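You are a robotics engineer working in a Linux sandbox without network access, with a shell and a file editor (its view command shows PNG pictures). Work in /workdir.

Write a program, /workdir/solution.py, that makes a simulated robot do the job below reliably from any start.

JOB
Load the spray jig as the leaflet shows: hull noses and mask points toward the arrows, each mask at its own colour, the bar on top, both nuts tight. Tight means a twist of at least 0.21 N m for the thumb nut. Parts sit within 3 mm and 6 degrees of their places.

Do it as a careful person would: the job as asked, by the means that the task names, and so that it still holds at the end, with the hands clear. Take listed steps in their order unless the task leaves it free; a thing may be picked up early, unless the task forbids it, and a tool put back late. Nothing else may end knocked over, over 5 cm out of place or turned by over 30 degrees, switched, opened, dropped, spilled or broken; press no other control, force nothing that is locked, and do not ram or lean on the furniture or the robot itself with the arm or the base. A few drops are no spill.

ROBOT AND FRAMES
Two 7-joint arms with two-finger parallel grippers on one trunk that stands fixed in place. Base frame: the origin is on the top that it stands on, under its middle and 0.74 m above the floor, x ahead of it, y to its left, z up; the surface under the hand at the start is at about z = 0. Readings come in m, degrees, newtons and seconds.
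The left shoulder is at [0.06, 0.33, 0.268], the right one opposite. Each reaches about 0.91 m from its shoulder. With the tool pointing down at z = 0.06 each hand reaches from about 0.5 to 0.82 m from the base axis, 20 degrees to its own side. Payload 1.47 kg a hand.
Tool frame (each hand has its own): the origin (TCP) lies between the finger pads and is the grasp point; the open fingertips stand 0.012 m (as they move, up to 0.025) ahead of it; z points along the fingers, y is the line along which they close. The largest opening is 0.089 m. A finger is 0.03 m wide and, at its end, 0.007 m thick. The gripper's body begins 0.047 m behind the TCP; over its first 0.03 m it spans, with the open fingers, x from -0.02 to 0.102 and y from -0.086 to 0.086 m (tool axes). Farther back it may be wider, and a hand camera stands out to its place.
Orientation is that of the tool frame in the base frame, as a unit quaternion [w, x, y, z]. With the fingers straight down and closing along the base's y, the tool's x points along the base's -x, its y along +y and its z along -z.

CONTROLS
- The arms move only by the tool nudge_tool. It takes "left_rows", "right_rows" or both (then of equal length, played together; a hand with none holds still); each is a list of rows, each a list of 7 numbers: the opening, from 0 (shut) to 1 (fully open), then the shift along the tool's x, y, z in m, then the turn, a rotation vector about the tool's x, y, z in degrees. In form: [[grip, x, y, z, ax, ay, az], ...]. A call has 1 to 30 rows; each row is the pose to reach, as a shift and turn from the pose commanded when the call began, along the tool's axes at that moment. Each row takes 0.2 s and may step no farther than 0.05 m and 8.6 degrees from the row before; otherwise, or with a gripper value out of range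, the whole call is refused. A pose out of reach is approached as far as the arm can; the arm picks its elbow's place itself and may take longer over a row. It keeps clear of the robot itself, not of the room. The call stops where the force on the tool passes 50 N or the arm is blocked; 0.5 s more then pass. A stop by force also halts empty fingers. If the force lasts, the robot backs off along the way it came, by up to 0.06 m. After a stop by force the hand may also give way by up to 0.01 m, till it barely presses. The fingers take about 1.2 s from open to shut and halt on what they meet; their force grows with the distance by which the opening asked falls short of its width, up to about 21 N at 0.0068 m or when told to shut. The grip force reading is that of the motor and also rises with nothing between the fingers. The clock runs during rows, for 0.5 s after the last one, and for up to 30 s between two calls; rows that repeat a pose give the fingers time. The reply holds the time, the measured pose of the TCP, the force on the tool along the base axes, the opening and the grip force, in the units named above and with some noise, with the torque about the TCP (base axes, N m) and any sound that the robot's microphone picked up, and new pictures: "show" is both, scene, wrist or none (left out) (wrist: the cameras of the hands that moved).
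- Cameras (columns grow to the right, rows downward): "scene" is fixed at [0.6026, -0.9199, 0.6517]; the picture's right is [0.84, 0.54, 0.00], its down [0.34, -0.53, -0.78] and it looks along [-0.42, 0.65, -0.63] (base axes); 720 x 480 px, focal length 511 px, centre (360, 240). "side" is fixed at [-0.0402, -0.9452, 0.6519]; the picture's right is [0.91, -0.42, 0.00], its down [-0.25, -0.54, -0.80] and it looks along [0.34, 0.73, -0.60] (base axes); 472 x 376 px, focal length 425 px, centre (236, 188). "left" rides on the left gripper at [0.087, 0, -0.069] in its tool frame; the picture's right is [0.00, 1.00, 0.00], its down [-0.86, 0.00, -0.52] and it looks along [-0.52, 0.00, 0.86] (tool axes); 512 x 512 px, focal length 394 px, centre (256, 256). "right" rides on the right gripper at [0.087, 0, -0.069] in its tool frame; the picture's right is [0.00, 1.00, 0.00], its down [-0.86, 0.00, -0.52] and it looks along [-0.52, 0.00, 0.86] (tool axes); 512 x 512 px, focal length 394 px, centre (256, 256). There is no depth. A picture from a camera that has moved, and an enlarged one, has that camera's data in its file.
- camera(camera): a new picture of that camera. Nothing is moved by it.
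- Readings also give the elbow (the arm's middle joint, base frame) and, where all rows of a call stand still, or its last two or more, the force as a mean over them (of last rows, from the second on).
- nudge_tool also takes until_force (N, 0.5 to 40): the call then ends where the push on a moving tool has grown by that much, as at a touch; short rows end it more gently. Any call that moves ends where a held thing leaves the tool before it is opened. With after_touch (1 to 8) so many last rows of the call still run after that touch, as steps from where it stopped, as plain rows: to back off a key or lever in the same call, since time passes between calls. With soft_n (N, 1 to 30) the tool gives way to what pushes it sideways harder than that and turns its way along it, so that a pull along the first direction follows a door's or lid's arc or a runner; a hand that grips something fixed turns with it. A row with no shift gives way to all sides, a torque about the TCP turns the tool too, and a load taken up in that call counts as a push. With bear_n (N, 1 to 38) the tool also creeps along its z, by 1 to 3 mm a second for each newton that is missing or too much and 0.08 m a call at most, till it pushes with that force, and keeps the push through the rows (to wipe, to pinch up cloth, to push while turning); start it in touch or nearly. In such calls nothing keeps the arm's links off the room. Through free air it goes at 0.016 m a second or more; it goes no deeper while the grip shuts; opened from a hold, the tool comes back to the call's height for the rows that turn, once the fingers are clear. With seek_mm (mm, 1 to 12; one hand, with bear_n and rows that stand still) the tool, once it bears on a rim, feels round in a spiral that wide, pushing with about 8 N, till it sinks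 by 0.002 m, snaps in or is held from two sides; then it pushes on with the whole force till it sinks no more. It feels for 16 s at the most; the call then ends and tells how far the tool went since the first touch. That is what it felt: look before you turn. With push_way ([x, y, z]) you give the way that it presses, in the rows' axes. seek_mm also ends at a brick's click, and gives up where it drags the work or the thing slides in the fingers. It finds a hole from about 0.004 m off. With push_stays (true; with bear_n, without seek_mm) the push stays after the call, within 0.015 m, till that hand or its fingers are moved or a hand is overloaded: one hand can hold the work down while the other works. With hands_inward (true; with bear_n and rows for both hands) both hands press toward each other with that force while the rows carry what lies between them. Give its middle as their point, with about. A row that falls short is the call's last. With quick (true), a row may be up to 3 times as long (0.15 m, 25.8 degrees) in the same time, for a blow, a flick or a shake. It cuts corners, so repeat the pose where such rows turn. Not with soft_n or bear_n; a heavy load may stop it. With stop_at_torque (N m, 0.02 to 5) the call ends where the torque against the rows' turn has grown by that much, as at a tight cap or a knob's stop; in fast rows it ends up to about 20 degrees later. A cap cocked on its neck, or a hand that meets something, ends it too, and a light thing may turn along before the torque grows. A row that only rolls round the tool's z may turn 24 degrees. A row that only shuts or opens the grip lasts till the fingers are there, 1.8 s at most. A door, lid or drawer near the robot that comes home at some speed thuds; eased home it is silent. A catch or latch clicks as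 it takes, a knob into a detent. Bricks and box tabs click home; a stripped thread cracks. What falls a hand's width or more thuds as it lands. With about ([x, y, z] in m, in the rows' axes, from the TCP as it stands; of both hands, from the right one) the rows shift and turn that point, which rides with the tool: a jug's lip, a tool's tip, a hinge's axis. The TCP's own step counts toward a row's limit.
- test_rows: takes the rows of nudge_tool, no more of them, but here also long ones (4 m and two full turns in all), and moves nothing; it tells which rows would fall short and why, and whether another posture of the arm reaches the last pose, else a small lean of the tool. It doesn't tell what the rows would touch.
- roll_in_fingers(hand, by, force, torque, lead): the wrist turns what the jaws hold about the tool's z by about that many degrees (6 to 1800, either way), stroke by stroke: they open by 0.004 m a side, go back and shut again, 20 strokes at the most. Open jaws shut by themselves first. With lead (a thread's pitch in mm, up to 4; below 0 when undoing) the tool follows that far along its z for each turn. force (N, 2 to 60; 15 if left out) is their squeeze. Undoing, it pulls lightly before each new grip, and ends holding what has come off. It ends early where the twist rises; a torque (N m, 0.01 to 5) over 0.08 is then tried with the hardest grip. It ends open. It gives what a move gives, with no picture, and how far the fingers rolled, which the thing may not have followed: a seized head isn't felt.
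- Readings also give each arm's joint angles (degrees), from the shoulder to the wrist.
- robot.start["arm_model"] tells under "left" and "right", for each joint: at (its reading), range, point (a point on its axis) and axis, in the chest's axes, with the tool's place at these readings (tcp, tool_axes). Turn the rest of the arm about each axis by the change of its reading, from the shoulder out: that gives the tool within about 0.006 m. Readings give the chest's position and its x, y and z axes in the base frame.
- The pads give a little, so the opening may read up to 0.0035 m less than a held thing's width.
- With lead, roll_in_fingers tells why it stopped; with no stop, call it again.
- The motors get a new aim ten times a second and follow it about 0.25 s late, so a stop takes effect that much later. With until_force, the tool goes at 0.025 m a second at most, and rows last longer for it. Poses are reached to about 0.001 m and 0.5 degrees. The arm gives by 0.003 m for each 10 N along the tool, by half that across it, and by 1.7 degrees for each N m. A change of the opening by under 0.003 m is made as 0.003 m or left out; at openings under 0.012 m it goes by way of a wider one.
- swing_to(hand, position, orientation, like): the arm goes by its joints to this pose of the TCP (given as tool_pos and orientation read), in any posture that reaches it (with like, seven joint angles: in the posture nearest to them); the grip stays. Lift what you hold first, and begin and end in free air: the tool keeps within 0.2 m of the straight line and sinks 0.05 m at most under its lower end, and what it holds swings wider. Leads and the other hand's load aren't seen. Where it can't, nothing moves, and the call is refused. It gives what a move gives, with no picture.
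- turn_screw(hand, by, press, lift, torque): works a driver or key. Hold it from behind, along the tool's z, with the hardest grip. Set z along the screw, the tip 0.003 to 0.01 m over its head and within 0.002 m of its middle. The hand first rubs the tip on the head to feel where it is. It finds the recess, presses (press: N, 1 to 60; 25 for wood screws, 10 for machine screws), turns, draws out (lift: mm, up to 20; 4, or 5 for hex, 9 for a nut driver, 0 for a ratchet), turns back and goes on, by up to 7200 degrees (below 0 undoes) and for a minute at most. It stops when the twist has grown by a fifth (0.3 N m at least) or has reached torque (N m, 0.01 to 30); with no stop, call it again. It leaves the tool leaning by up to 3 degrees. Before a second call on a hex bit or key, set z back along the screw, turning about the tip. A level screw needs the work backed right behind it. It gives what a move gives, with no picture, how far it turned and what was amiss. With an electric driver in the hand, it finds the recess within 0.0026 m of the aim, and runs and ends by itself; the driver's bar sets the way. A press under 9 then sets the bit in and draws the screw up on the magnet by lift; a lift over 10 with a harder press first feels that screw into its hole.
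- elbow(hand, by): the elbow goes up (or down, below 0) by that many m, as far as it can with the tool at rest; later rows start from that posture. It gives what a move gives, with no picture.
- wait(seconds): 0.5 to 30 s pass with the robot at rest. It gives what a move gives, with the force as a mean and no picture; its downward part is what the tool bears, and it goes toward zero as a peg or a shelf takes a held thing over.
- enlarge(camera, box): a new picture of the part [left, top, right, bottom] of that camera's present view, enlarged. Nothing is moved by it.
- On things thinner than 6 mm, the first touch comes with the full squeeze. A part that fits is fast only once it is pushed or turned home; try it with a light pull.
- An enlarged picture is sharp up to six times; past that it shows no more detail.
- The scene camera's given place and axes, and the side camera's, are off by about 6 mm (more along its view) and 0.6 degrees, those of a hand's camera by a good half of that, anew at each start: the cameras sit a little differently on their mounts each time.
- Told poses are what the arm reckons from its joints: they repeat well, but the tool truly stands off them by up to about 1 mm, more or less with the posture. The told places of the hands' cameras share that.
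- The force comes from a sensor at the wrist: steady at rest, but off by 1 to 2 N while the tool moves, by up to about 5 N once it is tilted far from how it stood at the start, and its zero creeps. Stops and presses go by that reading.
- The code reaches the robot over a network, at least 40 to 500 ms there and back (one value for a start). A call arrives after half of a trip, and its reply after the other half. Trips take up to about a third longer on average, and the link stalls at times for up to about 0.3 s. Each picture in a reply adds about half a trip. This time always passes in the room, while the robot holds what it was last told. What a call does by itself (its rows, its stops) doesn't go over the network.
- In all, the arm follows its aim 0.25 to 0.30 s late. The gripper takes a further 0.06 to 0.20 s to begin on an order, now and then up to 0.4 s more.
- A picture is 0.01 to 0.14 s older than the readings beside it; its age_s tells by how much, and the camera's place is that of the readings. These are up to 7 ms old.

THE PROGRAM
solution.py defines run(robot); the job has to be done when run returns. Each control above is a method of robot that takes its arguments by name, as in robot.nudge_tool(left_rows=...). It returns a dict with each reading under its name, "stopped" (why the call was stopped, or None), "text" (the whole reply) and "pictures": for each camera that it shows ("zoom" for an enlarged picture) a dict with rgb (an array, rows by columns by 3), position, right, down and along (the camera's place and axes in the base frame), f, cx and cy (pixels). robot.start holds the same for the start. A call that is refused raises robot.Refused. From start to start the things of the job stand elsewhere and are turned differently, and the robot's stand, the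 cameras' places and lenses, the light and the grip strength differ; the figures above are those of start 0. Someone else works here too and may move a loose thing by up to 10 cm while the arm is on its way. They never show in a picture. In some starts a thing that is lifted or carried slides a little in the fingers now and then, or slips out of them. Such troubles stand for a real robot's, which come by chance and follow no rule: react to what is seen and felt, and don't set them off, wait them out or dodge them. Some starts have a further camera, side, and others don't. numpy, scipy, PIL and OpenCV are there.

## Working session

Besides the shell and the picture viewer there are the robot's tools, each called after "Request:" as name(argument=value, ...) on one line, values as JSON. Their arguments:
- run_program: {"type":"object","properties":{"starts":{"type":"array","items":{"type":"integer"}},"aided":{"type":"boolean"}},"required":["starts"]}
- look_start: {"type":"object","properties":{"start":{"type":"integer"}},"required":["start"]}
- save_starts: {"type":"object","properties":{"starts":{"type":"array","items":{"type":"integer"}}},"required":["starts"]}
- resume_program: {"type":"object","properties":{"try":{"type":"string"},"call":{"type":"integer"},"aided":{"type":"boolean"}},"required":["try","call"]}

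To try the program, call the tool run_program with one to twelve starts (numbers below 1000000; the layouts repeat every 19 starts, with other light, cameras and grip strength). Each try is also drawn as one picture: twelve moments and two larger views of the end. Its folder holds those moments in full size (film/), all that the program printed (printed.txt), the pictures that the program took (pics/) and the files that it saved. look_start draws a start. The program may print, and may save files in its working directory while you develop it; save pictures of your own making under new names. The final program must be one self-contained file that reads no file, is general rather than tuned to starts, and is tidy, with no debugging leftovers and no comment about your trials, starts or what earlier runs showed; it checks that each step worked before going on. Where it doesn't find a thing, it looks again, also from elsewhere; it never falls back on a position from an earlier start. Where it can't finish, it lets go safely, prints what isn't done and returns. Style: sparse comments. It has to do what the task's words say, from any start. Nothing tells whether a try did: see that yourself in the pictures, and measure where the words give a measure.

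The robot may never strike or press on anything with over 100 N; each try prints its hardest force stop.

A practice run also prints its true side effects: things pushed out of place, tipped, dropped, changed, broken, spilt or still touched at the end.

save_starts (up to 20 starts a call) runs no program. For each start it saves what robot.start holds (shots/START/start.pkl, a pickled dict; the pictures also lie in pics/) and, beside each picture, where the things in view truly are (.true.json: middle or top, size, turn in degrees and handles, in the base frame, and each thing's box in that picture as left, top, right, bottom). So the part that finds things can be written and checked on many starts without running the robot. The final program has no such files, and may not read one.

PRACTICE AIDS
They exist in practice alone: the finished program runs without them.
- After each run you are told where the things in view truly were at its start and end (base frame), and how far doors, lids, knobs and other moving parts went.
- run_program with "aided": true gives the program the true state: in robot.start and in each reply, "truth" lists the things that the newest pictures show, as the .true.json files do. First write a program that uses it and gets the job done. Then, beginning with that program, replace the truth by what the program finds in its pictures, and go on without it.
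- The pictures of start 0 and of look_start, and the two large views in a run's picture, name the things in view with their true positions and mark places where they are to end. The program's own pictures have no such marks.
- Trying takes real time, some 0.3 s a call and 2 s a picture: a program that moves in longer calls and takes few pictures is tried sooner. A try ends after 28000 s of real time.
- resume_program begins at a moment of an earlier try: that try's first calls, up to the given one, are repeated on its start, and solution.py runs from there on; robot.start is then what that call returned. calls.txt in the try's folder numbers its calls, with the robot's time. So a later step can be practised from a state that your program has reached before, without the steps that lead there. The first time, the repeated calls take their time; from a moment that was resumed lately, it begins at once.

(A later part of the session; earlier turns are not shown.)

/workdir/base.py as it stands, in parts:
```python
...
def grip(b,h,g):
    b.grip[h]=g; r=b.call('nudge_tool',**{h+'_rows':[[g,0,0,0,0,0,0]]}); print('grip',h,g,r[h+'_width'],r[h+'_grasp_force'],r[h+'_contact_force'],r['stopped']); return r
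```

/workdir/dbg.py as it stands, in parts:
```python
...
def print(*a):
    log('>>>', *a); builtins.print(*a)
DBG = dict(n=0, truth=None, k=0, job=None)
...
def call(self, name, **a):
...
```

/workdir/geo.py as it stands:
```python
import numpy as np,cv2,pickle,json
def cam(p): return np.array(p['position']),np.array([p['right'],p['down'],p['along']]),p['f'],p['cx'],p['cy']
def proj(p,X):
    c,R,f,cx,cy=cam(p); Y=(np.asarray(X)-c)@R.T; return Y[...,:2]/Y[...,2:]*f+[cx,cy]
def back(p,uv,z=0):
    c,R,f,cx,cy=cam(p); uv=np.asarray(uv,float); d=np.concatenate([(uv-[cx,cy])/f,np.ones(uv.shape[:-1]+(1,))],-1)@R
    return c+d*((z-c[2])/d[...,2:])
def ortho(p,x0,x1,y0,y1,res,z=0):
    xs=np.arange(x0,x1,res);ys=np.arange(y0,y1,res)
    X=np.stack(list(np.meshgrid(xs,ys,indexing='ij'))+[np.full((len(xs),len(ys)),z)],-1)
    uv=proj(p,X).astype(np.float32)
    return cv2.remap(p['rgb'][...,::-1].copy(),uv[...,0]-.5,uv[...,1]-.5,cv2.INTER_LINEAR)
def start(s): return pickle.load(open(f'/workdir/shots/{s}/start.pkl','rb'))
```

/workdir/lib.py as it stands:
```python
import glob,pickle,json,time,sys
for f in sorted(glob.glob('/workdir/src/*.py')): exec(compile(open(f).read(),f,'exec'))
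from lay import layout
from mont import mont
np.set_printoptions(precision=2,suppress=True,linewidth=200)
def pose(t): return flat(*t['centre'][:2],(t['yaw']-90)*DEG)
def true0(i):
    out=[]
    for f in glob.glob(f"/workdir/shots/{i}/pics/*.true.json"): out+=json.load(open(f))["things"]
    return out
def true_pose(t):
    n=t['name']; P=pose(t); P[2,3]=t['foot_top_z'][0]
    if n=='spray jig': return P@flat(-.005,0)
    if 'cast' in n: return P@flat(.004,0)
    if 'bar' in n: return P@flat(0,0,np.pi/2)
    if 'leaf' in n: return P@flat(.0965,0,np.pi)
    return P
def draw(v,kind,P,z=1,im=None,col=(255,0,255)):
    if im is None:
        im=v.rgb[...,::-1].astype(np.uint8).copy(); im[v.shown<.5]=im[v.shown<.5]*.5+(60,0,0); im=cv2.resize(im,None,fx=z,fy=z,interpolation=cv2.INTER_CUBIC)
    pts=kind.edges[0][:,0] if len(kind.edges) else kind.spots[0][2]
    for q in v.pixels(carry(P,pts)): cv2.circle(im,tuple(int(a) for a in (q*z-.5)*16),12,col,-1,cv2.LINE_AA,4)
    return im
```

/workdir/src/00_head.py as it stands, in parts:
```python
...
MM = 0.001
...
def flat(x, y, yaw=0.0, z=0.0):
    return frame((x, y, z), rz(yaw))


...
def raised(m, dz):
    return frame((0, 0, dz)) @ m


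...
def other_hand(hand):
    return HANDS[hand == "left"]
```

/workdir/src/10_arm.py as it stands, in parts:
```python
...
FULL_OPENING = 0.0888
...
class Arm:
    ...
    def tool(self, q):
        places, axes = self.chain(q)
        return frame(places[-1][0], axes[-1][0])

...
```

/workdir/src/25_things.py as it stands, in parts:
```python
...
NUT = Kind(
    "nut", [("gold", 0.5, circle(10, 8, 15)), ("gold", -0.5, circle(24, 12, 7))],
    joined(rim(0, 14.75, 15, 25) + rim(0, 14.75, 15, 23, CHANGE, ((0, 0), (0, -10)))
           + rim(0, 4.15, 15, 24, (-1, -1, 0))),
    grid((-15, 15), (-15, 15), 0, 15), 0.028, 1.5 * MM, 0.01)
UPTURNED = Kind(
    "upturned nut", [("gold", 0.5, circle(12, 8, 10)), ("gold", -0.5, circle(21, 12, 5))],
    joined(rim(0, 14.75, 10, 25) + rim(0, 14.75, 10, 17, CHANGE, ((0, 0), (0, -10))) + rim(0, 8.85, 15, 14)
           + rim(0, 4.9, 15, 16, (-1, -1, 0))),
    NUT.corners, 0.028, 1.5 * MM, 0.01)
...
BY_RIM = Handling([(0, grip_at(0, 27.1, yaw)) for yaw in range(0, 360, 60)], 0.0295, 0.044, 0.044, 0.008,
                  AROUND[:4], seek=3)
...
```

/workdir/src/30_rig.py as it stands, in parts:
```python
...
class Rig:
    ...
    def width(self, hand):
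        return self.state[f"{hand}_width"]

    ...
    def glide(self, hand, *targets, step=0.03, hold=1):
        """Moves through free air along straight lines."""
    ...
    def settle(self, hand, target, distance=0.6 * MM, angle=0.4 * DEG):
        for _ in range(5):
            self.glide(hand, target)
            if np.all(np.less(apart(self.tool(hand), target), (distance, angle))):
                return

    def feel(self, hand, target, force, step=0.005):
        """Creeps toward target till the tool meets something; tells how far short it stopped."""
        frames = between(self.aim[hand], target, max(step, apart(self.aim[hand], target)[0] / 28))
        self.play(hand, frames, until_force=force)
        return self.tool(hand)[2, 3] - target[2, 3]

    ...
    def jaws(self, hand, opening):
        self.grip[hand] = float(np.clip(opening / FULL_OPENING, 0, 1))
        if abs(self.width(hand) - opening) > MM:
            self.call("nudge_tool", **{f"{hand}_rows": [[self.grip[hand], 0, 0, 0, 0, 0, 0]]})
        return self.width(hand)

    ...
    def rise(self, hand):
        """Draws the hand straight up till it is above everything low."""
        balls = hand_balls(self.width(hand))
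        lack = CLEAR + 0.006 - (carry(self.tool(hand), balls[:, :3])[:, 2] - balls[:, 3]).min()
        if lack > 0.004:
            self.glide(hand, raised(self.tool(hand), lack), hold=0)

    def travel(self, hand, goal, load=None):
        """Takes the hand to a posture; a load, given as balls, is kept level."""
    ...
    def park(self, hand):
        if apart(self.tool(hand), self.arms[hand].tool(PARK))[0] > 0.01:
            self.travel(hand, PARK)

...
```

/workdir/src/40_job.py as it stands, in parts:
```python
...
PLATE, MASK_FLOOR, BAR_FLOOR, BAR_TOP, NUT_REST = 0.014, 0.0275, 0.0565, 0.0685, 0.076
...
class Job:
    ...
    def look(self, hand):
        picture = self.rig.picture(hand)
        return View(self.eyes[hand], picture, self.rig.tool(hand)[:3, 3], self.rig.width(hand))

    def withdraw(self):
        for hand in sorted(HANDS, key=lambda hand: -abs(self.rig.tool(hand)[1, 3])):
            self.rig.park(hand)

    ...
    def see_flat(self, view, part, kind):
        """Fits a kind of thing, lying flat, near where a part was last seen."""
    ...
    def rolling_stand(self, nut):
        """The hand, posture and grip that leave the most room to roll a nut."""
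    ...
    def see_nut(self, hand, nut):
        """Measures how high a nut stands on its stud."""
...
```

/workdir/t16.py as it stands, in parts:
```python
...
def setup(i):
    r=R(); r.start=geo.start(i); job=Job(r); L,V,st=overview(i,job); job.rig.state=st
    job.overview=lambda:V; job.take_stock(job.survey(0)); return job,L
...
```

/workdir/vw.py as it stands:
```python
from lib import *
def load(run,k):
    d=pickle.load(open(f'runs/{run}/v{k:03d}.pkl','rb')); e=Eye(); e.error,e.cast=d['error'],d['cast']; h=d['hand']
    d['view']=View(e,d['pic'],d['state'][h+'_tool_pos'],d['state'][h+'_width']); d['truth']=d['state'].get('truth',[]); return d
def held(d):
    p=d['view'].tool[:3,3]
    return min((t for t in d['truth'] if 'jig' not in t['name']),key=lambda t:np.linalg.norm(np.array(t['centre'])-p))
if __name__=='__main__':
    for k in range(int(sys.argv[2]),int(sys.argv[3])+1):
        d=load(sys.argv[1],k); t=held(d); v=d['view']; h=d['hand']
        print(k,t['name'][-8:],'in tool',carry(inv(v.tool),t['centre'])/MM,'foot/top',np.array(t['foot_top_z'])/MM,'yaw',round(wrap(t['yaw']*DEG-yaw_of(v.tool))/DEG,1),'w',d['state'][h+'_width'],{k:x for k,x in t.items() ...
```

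```bash
cd /workdir && cut -c1-170 runs/027_start74/log.txt
```

```text
#0 t=1088 load  {'attempt': 0}
#0 t=1088 plan nut 
   #0 plan -> left 3.3 grip [ 0.   0.  27.1] yaw -60 goal 2 (1.9s)
#0 t=1088 take nut 
#4 t=1099 turn_over nut 
#4 t=1099 plan upturned nut 
   #4 plan -> right 1.4 grip [ 0.   0.  35.7] yaw 0 goal 0 (0.2s)
#4 t=1099 take upturned nut 
      v002 see_loose upturned nut 0.94/1 moved [1.3 1.4 0. ] [-0. -0. -0.] 
   #15 feel -> -0.0 mm (0.0s)
      v004 see_held upturned nut 0.95/1 moved [ 0.  -0.  -0.8] [-0.   0.3  0. ] err [ 0.5 -0.5 -0.9] [-0.2  0.4 95. ]
      v005 see_held upturned nut 0.88/1 moved [ 0.1 -0.1  0. ] [-0.  -0.1 -0. ] err [ 7.8 -0.6 16.6] [-124.     6.1  124.4]
   #26 feel -> -0.0 mm (0.0s)
>>> load: the nut lay upside down
#30 t=1146 put_down left nut 
#31 t=1147 convey left nut 
   #34 t=1156 nudge_tool: stopped in row 19 (left hand): touch
   #34 feel -> 6.8 mm (0.0s)
#36 t=1159 load  {'attempt': 1}
#36 t=1159 plan nut 
   #36 plan -> left 3.8 grip [ 0.   0.  27.1] yaw -120 goal 2 (2.1s)
#36 t=1159 take nut 
      v006 see_loose nut 0.99/1 moved [0.4 0.1 0. ] [-0.  0. -0.] err [-0.7 -0.   0. ] [-0. -0. 85.]
   #46 feel -> -0.3 mm (0.0s)
      v008 see_held nut 1.00/1 moved [ 0.2 -0.2 -0.2] [-0.2  0.1 -0. ] err [-0.2  0.2  0.4] [-0.1  0.2 84.7]
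#50 t=1182 convey left nut 
#51 t=1184 insert left nut 
      v009 see_held nut 1.00/1 moved [0.  0.1 0.1] [ 0.1 -0.   0. ] err [-0.6  0.2  0.2] [ 0.2  0.2 78.1]
      v009 see_jig jig 0.80/1 moved [-0.3  0.3 -0. ] [ 0.   0.  -0.1] err [0.  0.1 0. ] [ 0.  0. -0.]
      v009 see_stud jig 0.96/1 moved [ 0.4  0.2 -0. ] [0. 0. 0.] err [0.4 0.4 0. ] [ 0.  0. -0.]
      v010 see_held nut 1.00/1 moved [-0.  0.  0.] [ 0.2 -0.   0. ] err [ 0.3 -0.  -0.1] [ 0.3  0.2 78.1]
   #61 t=1198 nudge_tool: stopped in row 9 (left hand): touch
   #61 feel -> 4.0 mm (0.0s)
      v011 see_jig jig 0.96/1 moved [-0.1 -0.4 -0. ] [0. 0. 0.] err [ 0.3 -0.   0. ] [0. 0. 0.]
      v011 check_seat nut 0.97/2 moved [-0.1  0.9 -0.2] [-0.1  0.1  0. ] err [-0.6 -0.4 -0.2] [-0.2  0.  78. ]
```

View /workdir/runs/027_start74/film.png

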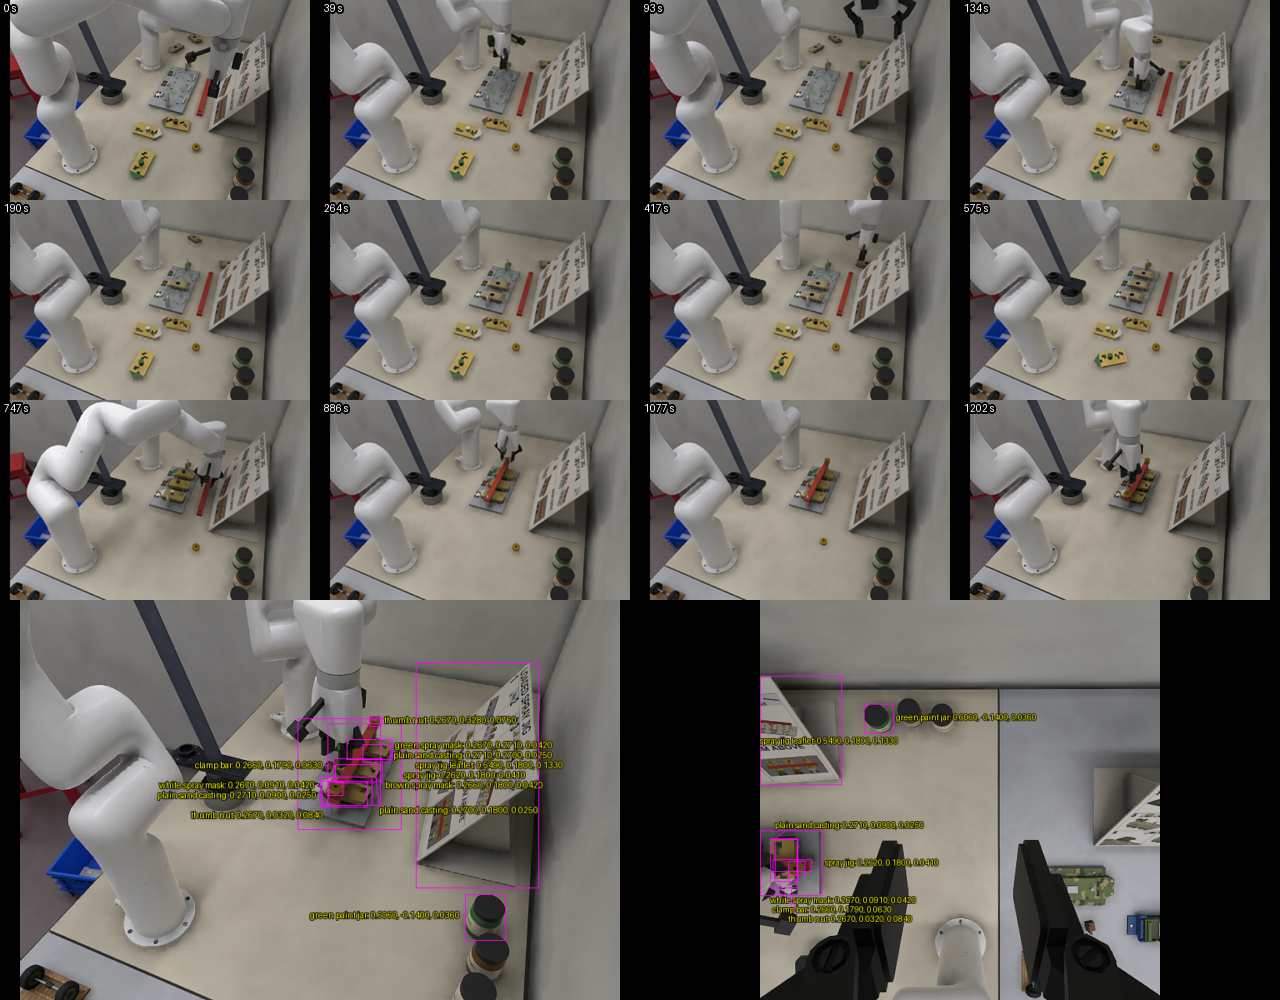

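```bash
cd /workdir && cat > t33.py <<'EOF'
from vw import *
from t16 import setup
job,_=setup(17); job.room.open_at=lambda p:True; job.jig=flat(5,5)
for p in job.parts: p.pose=None
nut=job.nuts[0]; R=[]
S=[(r,k,t) for r,k,m,t in pickle.load(open('/tmp/nutviews.pkl','rb')) if m=='table']
for r,k,t in S:
    v=load(r,k)['view']; nut.pose=flat(*t['centre'][:2]); R.append((job.see_flat(v,nut,UPTURNED).support,job.see_flat(v,nut,NUT).support))
print('upright',len(R),np.percentile(R,(0,50,95,100),axis=0).T)
R=[]
for k in list(range(116,120))+list(range(124,132))+list(range(136,142)):
    v=load('024_start74',k)['view']; nut.pose=flat(.389,-.121); R.append((job.see_flat(v,nut,UPTURNED).support,job.see_flat(v,nut,NUT).support))
print('upturned',np.array(R).T)
EOF
export OMP_NUM_THREADS=1 OPENBLAS_NUM_THREADS=1; python3 t33.py
cat > x_undo.py <<'EOF'


_run = run
_Job = Job.__init__
def _init(self, robot):
    _Job(self, robot); DBG['job'] = self
Job.__init__ = _init
def run(robot):
    _run(robot)
    job = DBG['job']; rig = job.rig; job.tried = []
    def yaws(): return [t['yaw'] for t in DBG['truth'] if 'nut' in t['name'] and np.linalg.norm(np.array(t['centre'][:2]) - nut.pose[:2, 3]) < .02]
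    for nut in job.tight:
        try:
            plan = job.rolling_stand(nut); hand = plan.hand
            rig.park(other_hand(hand)); rig.rise(hand); rig.jaws(hand, BY_RIM.release); rig.travel(hand, plan.over)
            job.see_nut(hand, nut); a = yaws()
            hold = flat(*nut.pose[:2, 3], z=BAR_TOP) @ plan.grip
            rig.glide(hand, raised(hold, .02)); rig.feel(hand, hold, 5); rig.settle(hand, hold, .4 * MM)
            r = rig.call('roll_in_fingers', hand=hand, by=-40, torque=0.23, force=30)
            rig.aim[hand], rig.grip[hand] = rig.tool(hand), rig.width(hand) / FULL_OPENING
            rig.glide(hand, raised(rig.tool(hand), .07)); job.look(hand)
            print('UNDO', r.get('fingers rolled'), (r['stopped'] or '')[-25:], a, yaws())
        except Trouble as t: print('UNDO trouble', t)
    job.withdraw()
EOF
```

```text
upright 75 [[0.26 0.4  0.6  0.61]
 [0.86 0.99 1.   1.  ]]
upturned [[0.92 0.83 0.94 0.92 0.94 0.9  0.94 0.9  0.88 0.88 0.92 0.92 0.92 0.96 0.92 0.92 0.88 0.89]
 [0.49 0.43 0.42 0.46 0.51 0.47 0.46 0.43 0.46 0.47 0.46 0.44 0.49 0.51 0.5  0.49 0.49 0.47]]
```

```bash
cd /workdir && ls && cat build.sh && cat x_undo.py && cat src/00_head.py src/10_arm.py
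```

```text
__pycache__
base.py
build.sh
caps.py
dbg.py
dev.py
devfit.py
ed.py
explore_base.py
geo.py
kin.py
lay.py
lg.sh
lib.py
main.py
main_mech.py
mont.py
o0.txt
o1.txt
pics
runs
shots
solution.py
src
src_v1
start0
summ.py
sup.py
t1.py
t10.py
t11.py
t12.py
t13.py
t14.py
t15.py
t16.py
t17.py
t18.py
t19.py
t2.py
t20.py
t21.py
t22.py
t23.py
t24.py
t25.py
t26.py
t27.py
t28.py
t29.py
t3.py
t30.py
t31.py
t32.py
t33.py
t4.py
t5.py
t6.py
t7.py
t8.py
t9.py
t_kin.py
v
vw.py
x1.py
x_probe.py
x_resume.py
x_touch.py
x_undo.py
#!/bin/bash
cd /workdir
if [ "$1" = "final" ]; then cat src/*.py > solution.py; else cat src/*.py dbg.py $1 > solution.py; fi
python3 -m py_compile solution.py && wc -l solution.py


_run = run
_Job = Job.__init__
def _init(self, robot):
    _Job(self, robot); DBG['job'] = self
Job.__init__ = _init
def run(robot):
    _run(robot)
    job = DBG['job']; rig = job.rig; job.tried = []
    def yaws(): return [t['yaw'] for t in DBG['truth'] if 'nut' in t['name'] and np.linalg.norm(np.array(t['centre'][:2]) - nut.pose[:2, 3]) < .02]
    for nut in job.tight:
        try:
            plan = job.rolling_stand(nut); hand = plan.hand
            rig.park(other_hand(hand)); rig.rise(hand); rig.jaws(hand, BY_RIM.release); rig.travel(hand, plan.over)
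            job.see_nut(hand, nut); a = yaws()
            hold = flat(*nut.pose[:2, 3], z=BAR_TOP) @ plan.grip
            rig.glide(hand, raised(hold, .02)); rig.feel(hand, hold, 5); rig.settle(hand, hold, .4 * MM)
            r = rig.call('roll_in_fingers', hand=hand, by=-40, torque=0.23, force=30)
            rig.aim[hand], rig.grip[hand] = rig.tool(hand), rig.width(hand) / FULL_OPENING
            rig.glide(hand, raised(rig.tool(hand), .07)); job.look(hand)
            print('UNDO', r.get('fingers rolled'), (r['stopped'] or '')[-25:], a, yaws())
        except Trouble as t: print('UNDO trouble', t)
    job.withdraw()
"""Loads the spray jig: three hulls, three masks, the clamp bar and two thumb nuts."""
from copy import copy
from dataclasses import dataclass
from itertools import chain

import cv2
import numpy as np
from scipy.optimize import least_squares
from scipy.spatial.transform import Rotation

MM = 0.001
DEG = np.pi / 180
HANDS = ("left", "right")


class Trouble(Exception):
    """A step did not work; the caller may try it again another way."""


class Halt(Trouble):
    """The robot stopped a move by itself."""


# ---------------------------------------------------------------- frames

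def turn_about(axis, angle):
    c, s = np.cos(angle), np.sin(angle)
    i, j = (axis + 1) % 3, (axis + 2) % 3
    m = np.zeros(np.shape(angle) + (3, 3))
    m[..., axis, axis] = 1
    m[..., i, i], m[..., i, j], m[..., j, i], m[..., j, j] = c, -s, s, c
    return m


def ry(angle):
    return turn_about(1, angle)


def rz(angle):
    return turn_about(2, angle)


def frame(place=(0, 0, 0), axes=None):
    m = np.eye(4)
    m[:3, 3] = place
    if axes is not None:
        m[:3, :3] = axes
    return m


def flat(x, y, yaw=0.0, z=0.0):
    return frame((x, y, z), rz(yaw))


def small(six):
    return frame(six[:3], Rotation.from_rotvec(six[3:]).as_matrix())


def six_of(m):
    return np.r_[m[:3, 3], Rotation.from_matrix(m[:3, :3]).as_rotvec()]


def inv(m):
    return frame(-m[:3, :3].T @ m[:3, 3], m[:3, :3].T)


def carry(m, points):
    return np.asarray(points) @ m[:3, :3].T + m[:3, 3]


def raised(m, dz):
    return frame((0, 0, dz)) @ m


def yaw_of(m):
    return np.arctan2(m[1, 0], m[0, 0])


def tilt_of(m):
    return np.arccos(np.clip(m[2, 2], -1, 1))


def wrap(angle):
    return (angle + np.pi) % (2 * np.pi) - np.pi


def unit(v):
    return v / np.maximum(np.linalg.norm(v, axis=-1, keepdims=True), 1e-12)


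def apart(a, b):
    """Distance and angle between two frames."""
    d = six_of(inv(a) @ b)
    return np.linalg.norm(d[:3]), np.linalg.norm(d[3:])


def fingers_down(x, y, z, yaw):
    """Tool frame with its x, the camera's side, toward yaw."""
    return frame((x, y, z), rz(yaw) @ np.diag([1.0, -1.0, -1.0]))


def other_hand(hand):
    return HANDS[hand == "left"]

# ---------------------------------------------------------------- the arms' shape and reach

FULL_OPENING = 0.0888
FINGERS = slice(8, None)

# Outline of the left arm in mm, link by link, as radius and polyline; the right arm mirrors it.
LINKS = (
    (50, ((0, 0, 0), (0, -95, 0), (0, -85, 100), (0, 0, 172))),
    (49, ((0, 0, 172), (0, -20, 232), (52, -20, 293))),
    (48, ((0, -20, 0), (0, 85, 0), (-70, 85, 40), (-77, 80, 115), (-77, 0, 130), (-77, 0, 170))),
    (39, ((0, 0, -170), (0, 65, -70), (0, 70, 0))),
    (43, ((0, 60, 0), (0, -15, 0), (-76, 0, 0), (-76, 0, 105))),
)


def beads(radius, line, spacing):
    line = np.array(line, float)
    out = [line[:1]]
    for a, b in zip(line, line[1:]):
        out.append(np.linspace(a, b, int(np.ceil(np.linalg.norm(b - a) / spacing)) + 1)[1:])
    out = np.vstack(out)
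    return np.c_[out, np.full(len(out), radius)] * MM


def tip_reach(opening):
    """How far the fingertips stand ahead of the TCP."""
    return np.sqrt(0.055 ** 2 - max(0.0, opening / 2 - 0.009) ** 2) - 0.030


def hand_balls(opening):
    w, tip = opening / 2 / MM, tip_reach(opening) / MM
    parts = [beads(27, ((0, -26, -72), (0, 26, -72)), 30), beads(31, ((0, -20, -110), (0, 20, -110)), 40),
             beads(20, ((-32, 0, -88),), 1), beads(19, ((85, 0, -72),), 1), beads(10, ((58, 0, -90),), 1)]
    for s in (-1, 1):
        parts.append(beads(8, ((0, s * (w + 14), tip - 44), (0, s * (47 + 0.73 * w), 1.95 * tip - 92)), 10))
        parts += [beads(7, ((x, s * (w + 3), tip - 7), (x, s * (w + 6), tip - 37)), 15) for x in (-9, 9)]
    return np.vstack(parts)


class Arm:
    """Kinematics of one arm, for many postures at a time."""

    def __init__(self, start, hand):
        model = start["arm_model"][hand]
        chest = frame(start["chest position"])
        moved, points, axes = np.eye(4), [], []
        for at, point, axis in zip(model["at"], np.array(model["point"]), np.array(model["axis"])):
            points.append(carry(chest @ moved, point))
            axes.append(moved[:3, :3] @ axis)
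            back = Rotation.from_rotvec(-unit(axis) * at * DEG).as_matrix()
            moved = moved @ frame(point - back @ point, back)
        tcp = carry(chest @ moved, model["tcp"])
        self.sign = np.sign(np.sum(axes, axis=1))
        self.rest = np.round(moved[:3, :3] @ np.array(model["tool_axes"]).T)
        self.sense = self.sign[6] * self.rest[2, 2]
        self.shoulder = points[1]
        self.upper, self.fore, self.hand = (
            v * (1, 0, 1) for v in (points[3] - points[1], points[5] - points[3], tcp - points[5]))
        self.low, self.high = np.array(model["range"]).T * DEG
        side = np.sign(self.shoulder[1])
        self.links = [beads(r, line, 45) * (1, side, 1, 1) for r, line in LINKS]
        self.column = beads(50, ((0, 0, 25), (0, 0, 230)), 35) + np.r_[self.shoulder[:2], 0, 0]

    def chain(self, q):
        """Origins and axes of the five links and of the tool."""
        t = np.atleast_2d(q) * self.sign
        m2 = rz(t[:, 0]) @ ry(t[:, 1])
        m3 = m2 @ rz(t[:, 2])
        m4 = m3 @ ry(t[:, 3])
        m5 = m4 @ rz(t[:, 4])
        m6 = m5 @ ry(t[:, 5])
        shoulder = np.broadcast_to(self.shoulder, (len(t), 3))
        elbow = shoulder + m3 @ self.upper
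        wrist = elbow + m4 @ self.fore
        return ((shoulder, shoulder, elbow, wrist, wrist, wrist + m6 @ self.hand),
                (m2, m3, m4, m5, m6, m6 @ rz(t[:, 6]) @ self.rest))

    def tool(self, q):
        places, axes = self.chain(q)
        return frame(places[-1][0], axes[-1][0])

    def balls(self, q, hand):
        """Balls that cover each link and the hand."""
        return [np.concatenate([p[:, None] + b[:, :3] @ m.transpose(0, 2, 1),
                                np.broadcast_to(b[:, 3:], (len(p), len(b), 1))], axis=2)
                for p, m, b in zip(*self.chain(q), self.links + [hand])]

    def jacobian(self, q):
        (s, _, e, w, _, p), (m2, m3, m4, m5, m6, tool) = self.chain(q)
        up = np.broadcast_to((0.0, 0.0, 1.0), s.shape)
        axes = np.stack([up, m2[..., 1], m3[..., 2], m4[..., 1], m5[..., 2], m6[..., 1], m6[..., 2]], 1)
        axes = axes * self.sign[:, None]
        levers = p[:, None] - np.stack([s, s, s, e, w, w, p], 1)
        return np.concatenate([np.cross(axes, levers), 0.3 * axes], 2).transpose(0, 2, 1), p, tool

    def follow(self, q, target, steps=8):
        """Postures reached by the least joint motion to a tool frame, and whether they got there."""
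        q = np.array(np.atleast_2d(q))
        for left in [*range(steps, 0, -1), 1, 1]:
            j, p, tool = self.jacobian(q)
            spin = Rotation.from_matrix(target[:3, :3] @ tool.transpose(0, 2, 1)).as_rotvec()
            miss = np.c_[target[:3, 3] - p, 0.3 * spin]
            pull = np.linalg.solve(j @ j.transpose(0, 2, 1) + 1e-5 * np.eye(6), miss[..., None] / left)
            q += np.clip((j.transpose(0, 2, 1) @ pull)[..., 0], -0.4, 0.4)
        return q, np.linalg.norm(miss, axis=1) < MM

    def upright(self, q, height):
        """The nearest postures that hold the fingers straight down, at height or above it."""
        q = np.array(np.atleast_2d(q))
        for _ in range(6):
            j, p, tool = self.jacobian(q)
            j, miss = j[:, 2:5], np.c_[np.maximum(0, height - p[:, 2]), -0.3 * tool[:, 1, 2], 0.3 * tool[:, 0, 2]]
            pull = np.linalg.solve(j @ j.transpose(0, 2, 1) + 1e-4 * np.eye(3), miss[..., None])
            q += np.clip((j.transpose(0, 2, 1) @ pull)[..., 0], -0.4, 0.4)
        return q

    def ease(self, q):
        """How far postures are from losing a direction of motion."""
        return np.linalg.svd(self.jacobian(q)[0], compute_uv=False)[:, -1]

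    def play(self, q):
        return np.minimum(q - self.low, self.high - q).min(-1)

    def postures(self, target, step=5 * DEG):
        """All postures that reach a tool frame, sampled over the last joint."""
        t7 = np.arange(self.low[6], self.high[6], step)
        m6 = target[:3, :3] @ self.rest.T @ rz(-t7)
        span = target[:3, 3] - m6 @ self.hand - self.shoulder
        u, v = np.linalg.norm(self.upper), np.linalg.norm(self.fore)
        cos = ((span ** 2).sum(1) - u * u - v * v) / (2 * u * v)
        t7, m6, span, cos = (a[np.abs(cos) < 1] for a in (t7, m6, span, cos))
        t4 = np.arccos(cos) + np.arctan2(*self.upper[::2]) - np.arctan2(*self.fore[::2])
        inner, span = unit(self.upper + ry(t4) @ self.fore), unit(span)
        y = np.broadcast_to((0.0, 1.0, 0.0), inner.shape)
        own = np.stack([inner, y, np.cross(inner, y)], 1)
        e1 = unit(np.cross((1e-4, 0, 1), span))
        e2 = np.cross(span, e1)
        fore = (own @ ry(t4))[..., 2]
        k0, k1, k2 = ((m6[..., 1] * e).sum(1) for e in (span, e1, e2))
        cos = -fore[:, 0] * k0 / (fore[:, 2] * np.hypot(k1, k2) + 1e-12)
        found = []
        for way in (-1, 1):
            swivel = (np.arctan2(-k1, k2) + way * np.arccos(np.clip(cos, -1, 1)))[:, None]
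            across = np.cos(swivel) * e1 + np.sin(swivel) * e2
            m3 = np.stack([span, across, np.cross(span, across)], 2) @ own
            m = (m3 @ ry(t4)).transpose(0, 2, 1) @ m6
            t5, t6 = np.arctan2(-m[:, 0, 1], m[:, 1, 1]), np.arctan2(-m[:, 2, 0], m[:, 2, 2])
            for s in (-1, 1):
                t = np.c_[np.arctan2(s * m3[:, 1, 2], s * m3[:, 0, 2]), s * np.arccos(np.clip(m3[:, 2, 2], -1, 1)),
                          np.arctan2(s * m3[:, 2, 1], -s * m3[:, 2, 0]), t4, t5, t6, t7]
                found.append(t[np.abs(cos) < 1] * self.sign)
        q = np.vstack(found)
        return q[self.play(q) > 0]


# ---------------------------------------------------------------- free space and paths

TRUNK = np.vstack([beads(45, ((-50, 0, 100), (-90, 0, 850)), 60), beads(55, ((0, 0, 15),), 1),
                   beads(30, ((-110, 0, 80), (45, 0, 80)), 30)])


def ball_gap(a, b):
    p, q = a[..., :3], np.swapaxes(b[..., :3], -1, -2)
    square = (p * p).sum(-1)[..., None] + (q * q).sum(-2)[..., None, :] - 2 * p @ q
    return (np.sqrt(np.maximum(square, 0)) - a[..., :, None, 3] - b[..., None, :, 3]).min((-1, -2))


def box_gap(balls, boxes):
    gap = np.full(len(balls), np.inf)
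    for place, half in boxes:
        out = np.abs(carry(inv(place), balls[..., :3])) - half
        d = np.linalg.norm(np.maximum(out, 0), axis=-1) + np.minimum(out.max(-1), 0)
        gap = np.minimum(gap, (d - balls[..., 3]).min(1))
    return gap


def crowding(gap, least=0.0):
    """The cost of passing something closely."""
    return np.where(gap > least, 200 * np.maximum(0, 0.012 - gap), np.inf)


class Space:
    """What one arm must keep clear of: tall boxes in the room, the rest of the robot, and itself."""

    def __init__(self, arm, boxes, others, columns, hand):
        self.arm, self.boxes, self.others, self.columns, self.hand = arm, boxes, others, columns, hand

    def gaps(self, q, floor=-1.0):
        """Spare clearance of the hand in the room, of the arm, and beyond what the robot keeps from itself."""
        q = np.atleast_2d(q)
        if len(q) > 128 or not len(q):
            return np.hstack([np.zeros((3, 0))] + [self.gaps(q[i:i + 128], floor) for i in range(0, len(q), 128)])
        root, upper, elbow, fore, wrist, hand = self.arm.balls(q, self.hand)
        links = np.concatenate([root, upper, elbow, fore, wrist], 1)
        outer = np.concatenate([fore, wrist, hand], 1)
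        arm = [box_gap(links, self.boxes) - 0.012, 0.5 * (self.arm.play(q) - 3 * DEG),
               (links[..., 2] - links[..., 3]).min(1) - 0.1, (hand[..., 2] - hand[..., 3]).min(1) - floor,
               ball_gap(elbow, self.arm.column), ball_gap(outer, root),
               ball_gap(hand, np.concatenate([upper, elbow], 1)), ball_gap(hand[:, 5:], fore) + 0.005]
        body = [ball_gap(links, self.others) - 0.012, ball_gap(hand, self.others) - 0.012,
                ball_gap(outer, self.columns) - 0.028]
        return np.array([box_gap(hand, self.boxes), np.min(arm, axis=0), np.min(body, axis=0)])

    def slack(self, q, floor):
        return (self.gaps(q, floor) - ((0.006,), (0,), (0,))).min(0)

    def strain(self, q):
        """How undesirable postures are; infinite where they collide."""
        hand, arm, body = self.gaps(q)
        cost = crowding(hand) + 120 * np.maximum(0, 0.035 - arm) + 1.5 * crowding(body + 0.012) + crowding(body, -1)
        cost += 40 * np.maximum(0, 0.09 - self.arm.ease(q)) + 3 * np.maximum(0, 25 * DEG - self.arm.play(q))
        return np.where(arm > 0, cost + 0.25 * (q[:, [0, 2, 4]] ** 2).sum(1), np.inf)

    def trace(self, q, frames):
        """Where postures end up after the tool has gone through frames, and their worst strain on the way."""
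        q, worst = np.array(np.atleast_2d(q)), np.zeros(len(np.atleast_2d(q)))
        for target in frames:
            alive = np.flatnonzero(worst < np.inf)
            if not len(alive):
                break
            q[alive], there = self.arm.follow(q[alive], target, 1)
            worst[alive] = np.where(there, np.maximum(worst[alive], self.strain(q[alive])), np.inf)
        return q, worst

    def stands(self, frames):
        """Postures at the first frame from which the tool can go through the rest, where they end, their strain."""
        q = self.arm.postures(frames[0], 10 * DEG)
        ends, worst = self.trace(q, frames)
        return q[worst < np.inf], ends[worst < np.inf], worst[worst < np.inf]

    def route(self, start, goal, floor, rng, lean=np.pi, tries=300, direct=True):
        """A chain of postures from start to goal whose straight joint moves are free, or None."""
        need = min(0.006, self.slack([start, goal], floor).min() - 0.002)
        ends = [self.arm.tool(q) for q in (start, goal)]
        top = max(end[2, 3] for end in ends)
        lean = min(np.pi, max(lean, *(np.pi - tilt_of(end) + 2 * DEG for end in ends)))

        def free(a, b):
            q = np.linspace(a, b, int(np.abs(b - a).max() / (2.5 * DEG)) + 2)
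            return ((self.arm.chain(q)[1][-1][:, 2, 2] <= -np.cos(lean)).all()
                    and all((self.slack(part, floor) > need).all() for part in (q[::5], q)))

        def shortened(path):
            i = 0
            while direct and i < len(path) - 2:
                j = next(j for j in range(len(path) - 1, i, -1) if j == i + 1 or free(path[i], path[j]))
                path, i = path[:i + 1] + path[j:], i + 1
            return path

        if direct and free(start, goal):
            return [start, goal]
        for lift in (0.01, 0.08, 0.2) if direct else ():
            inner = self.arm.upright(np.linspace(start, goal, 9)[1:-1], top + lift)
            path = [start, *inner, goal]
            if self.slack(inner, floor).min() > need and all(free(a, b) for a, b in zip(path, path[1:])):
                return shortened(path)
        trees = [[(start, None)], [(goal, None)]]
        for n in range(tries):
            aim = start + rng.uniform() * (goal - start) + rng.normal(size=7) * rng.uniform(0.1, 0.9)
            aim = np.clip(aim, self.arm.low, self.arm.high)
            grown = []
            for tree in trees[::1 - 2 * (n % 2)]:
                near = min(tree, key=lambda node: np.linalg.norm(node[0] - aim))
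                if not grown:
                    aim = near[0] + (aim - near[0]) * min(1, 0.7 / (np.linalg.norm(aim - near[0]) + 1e-9))
                    aim = self.arm.upright(aim, top)[0] if lean < np.pi else aim
                if not free(near[0], aim):
                    break
                tree.append((aim, near))
                grown.append(tree)
            if len(grown) == 2:
                halves = [[], []]
                for half, tree in zip(halves, trees):
                    node = tree[-1]
                    while node:
                        half.append(node[0])
                        node = node[1]
                return shortened(halves[0][::-1] + halves[1][1:])
        return None
```

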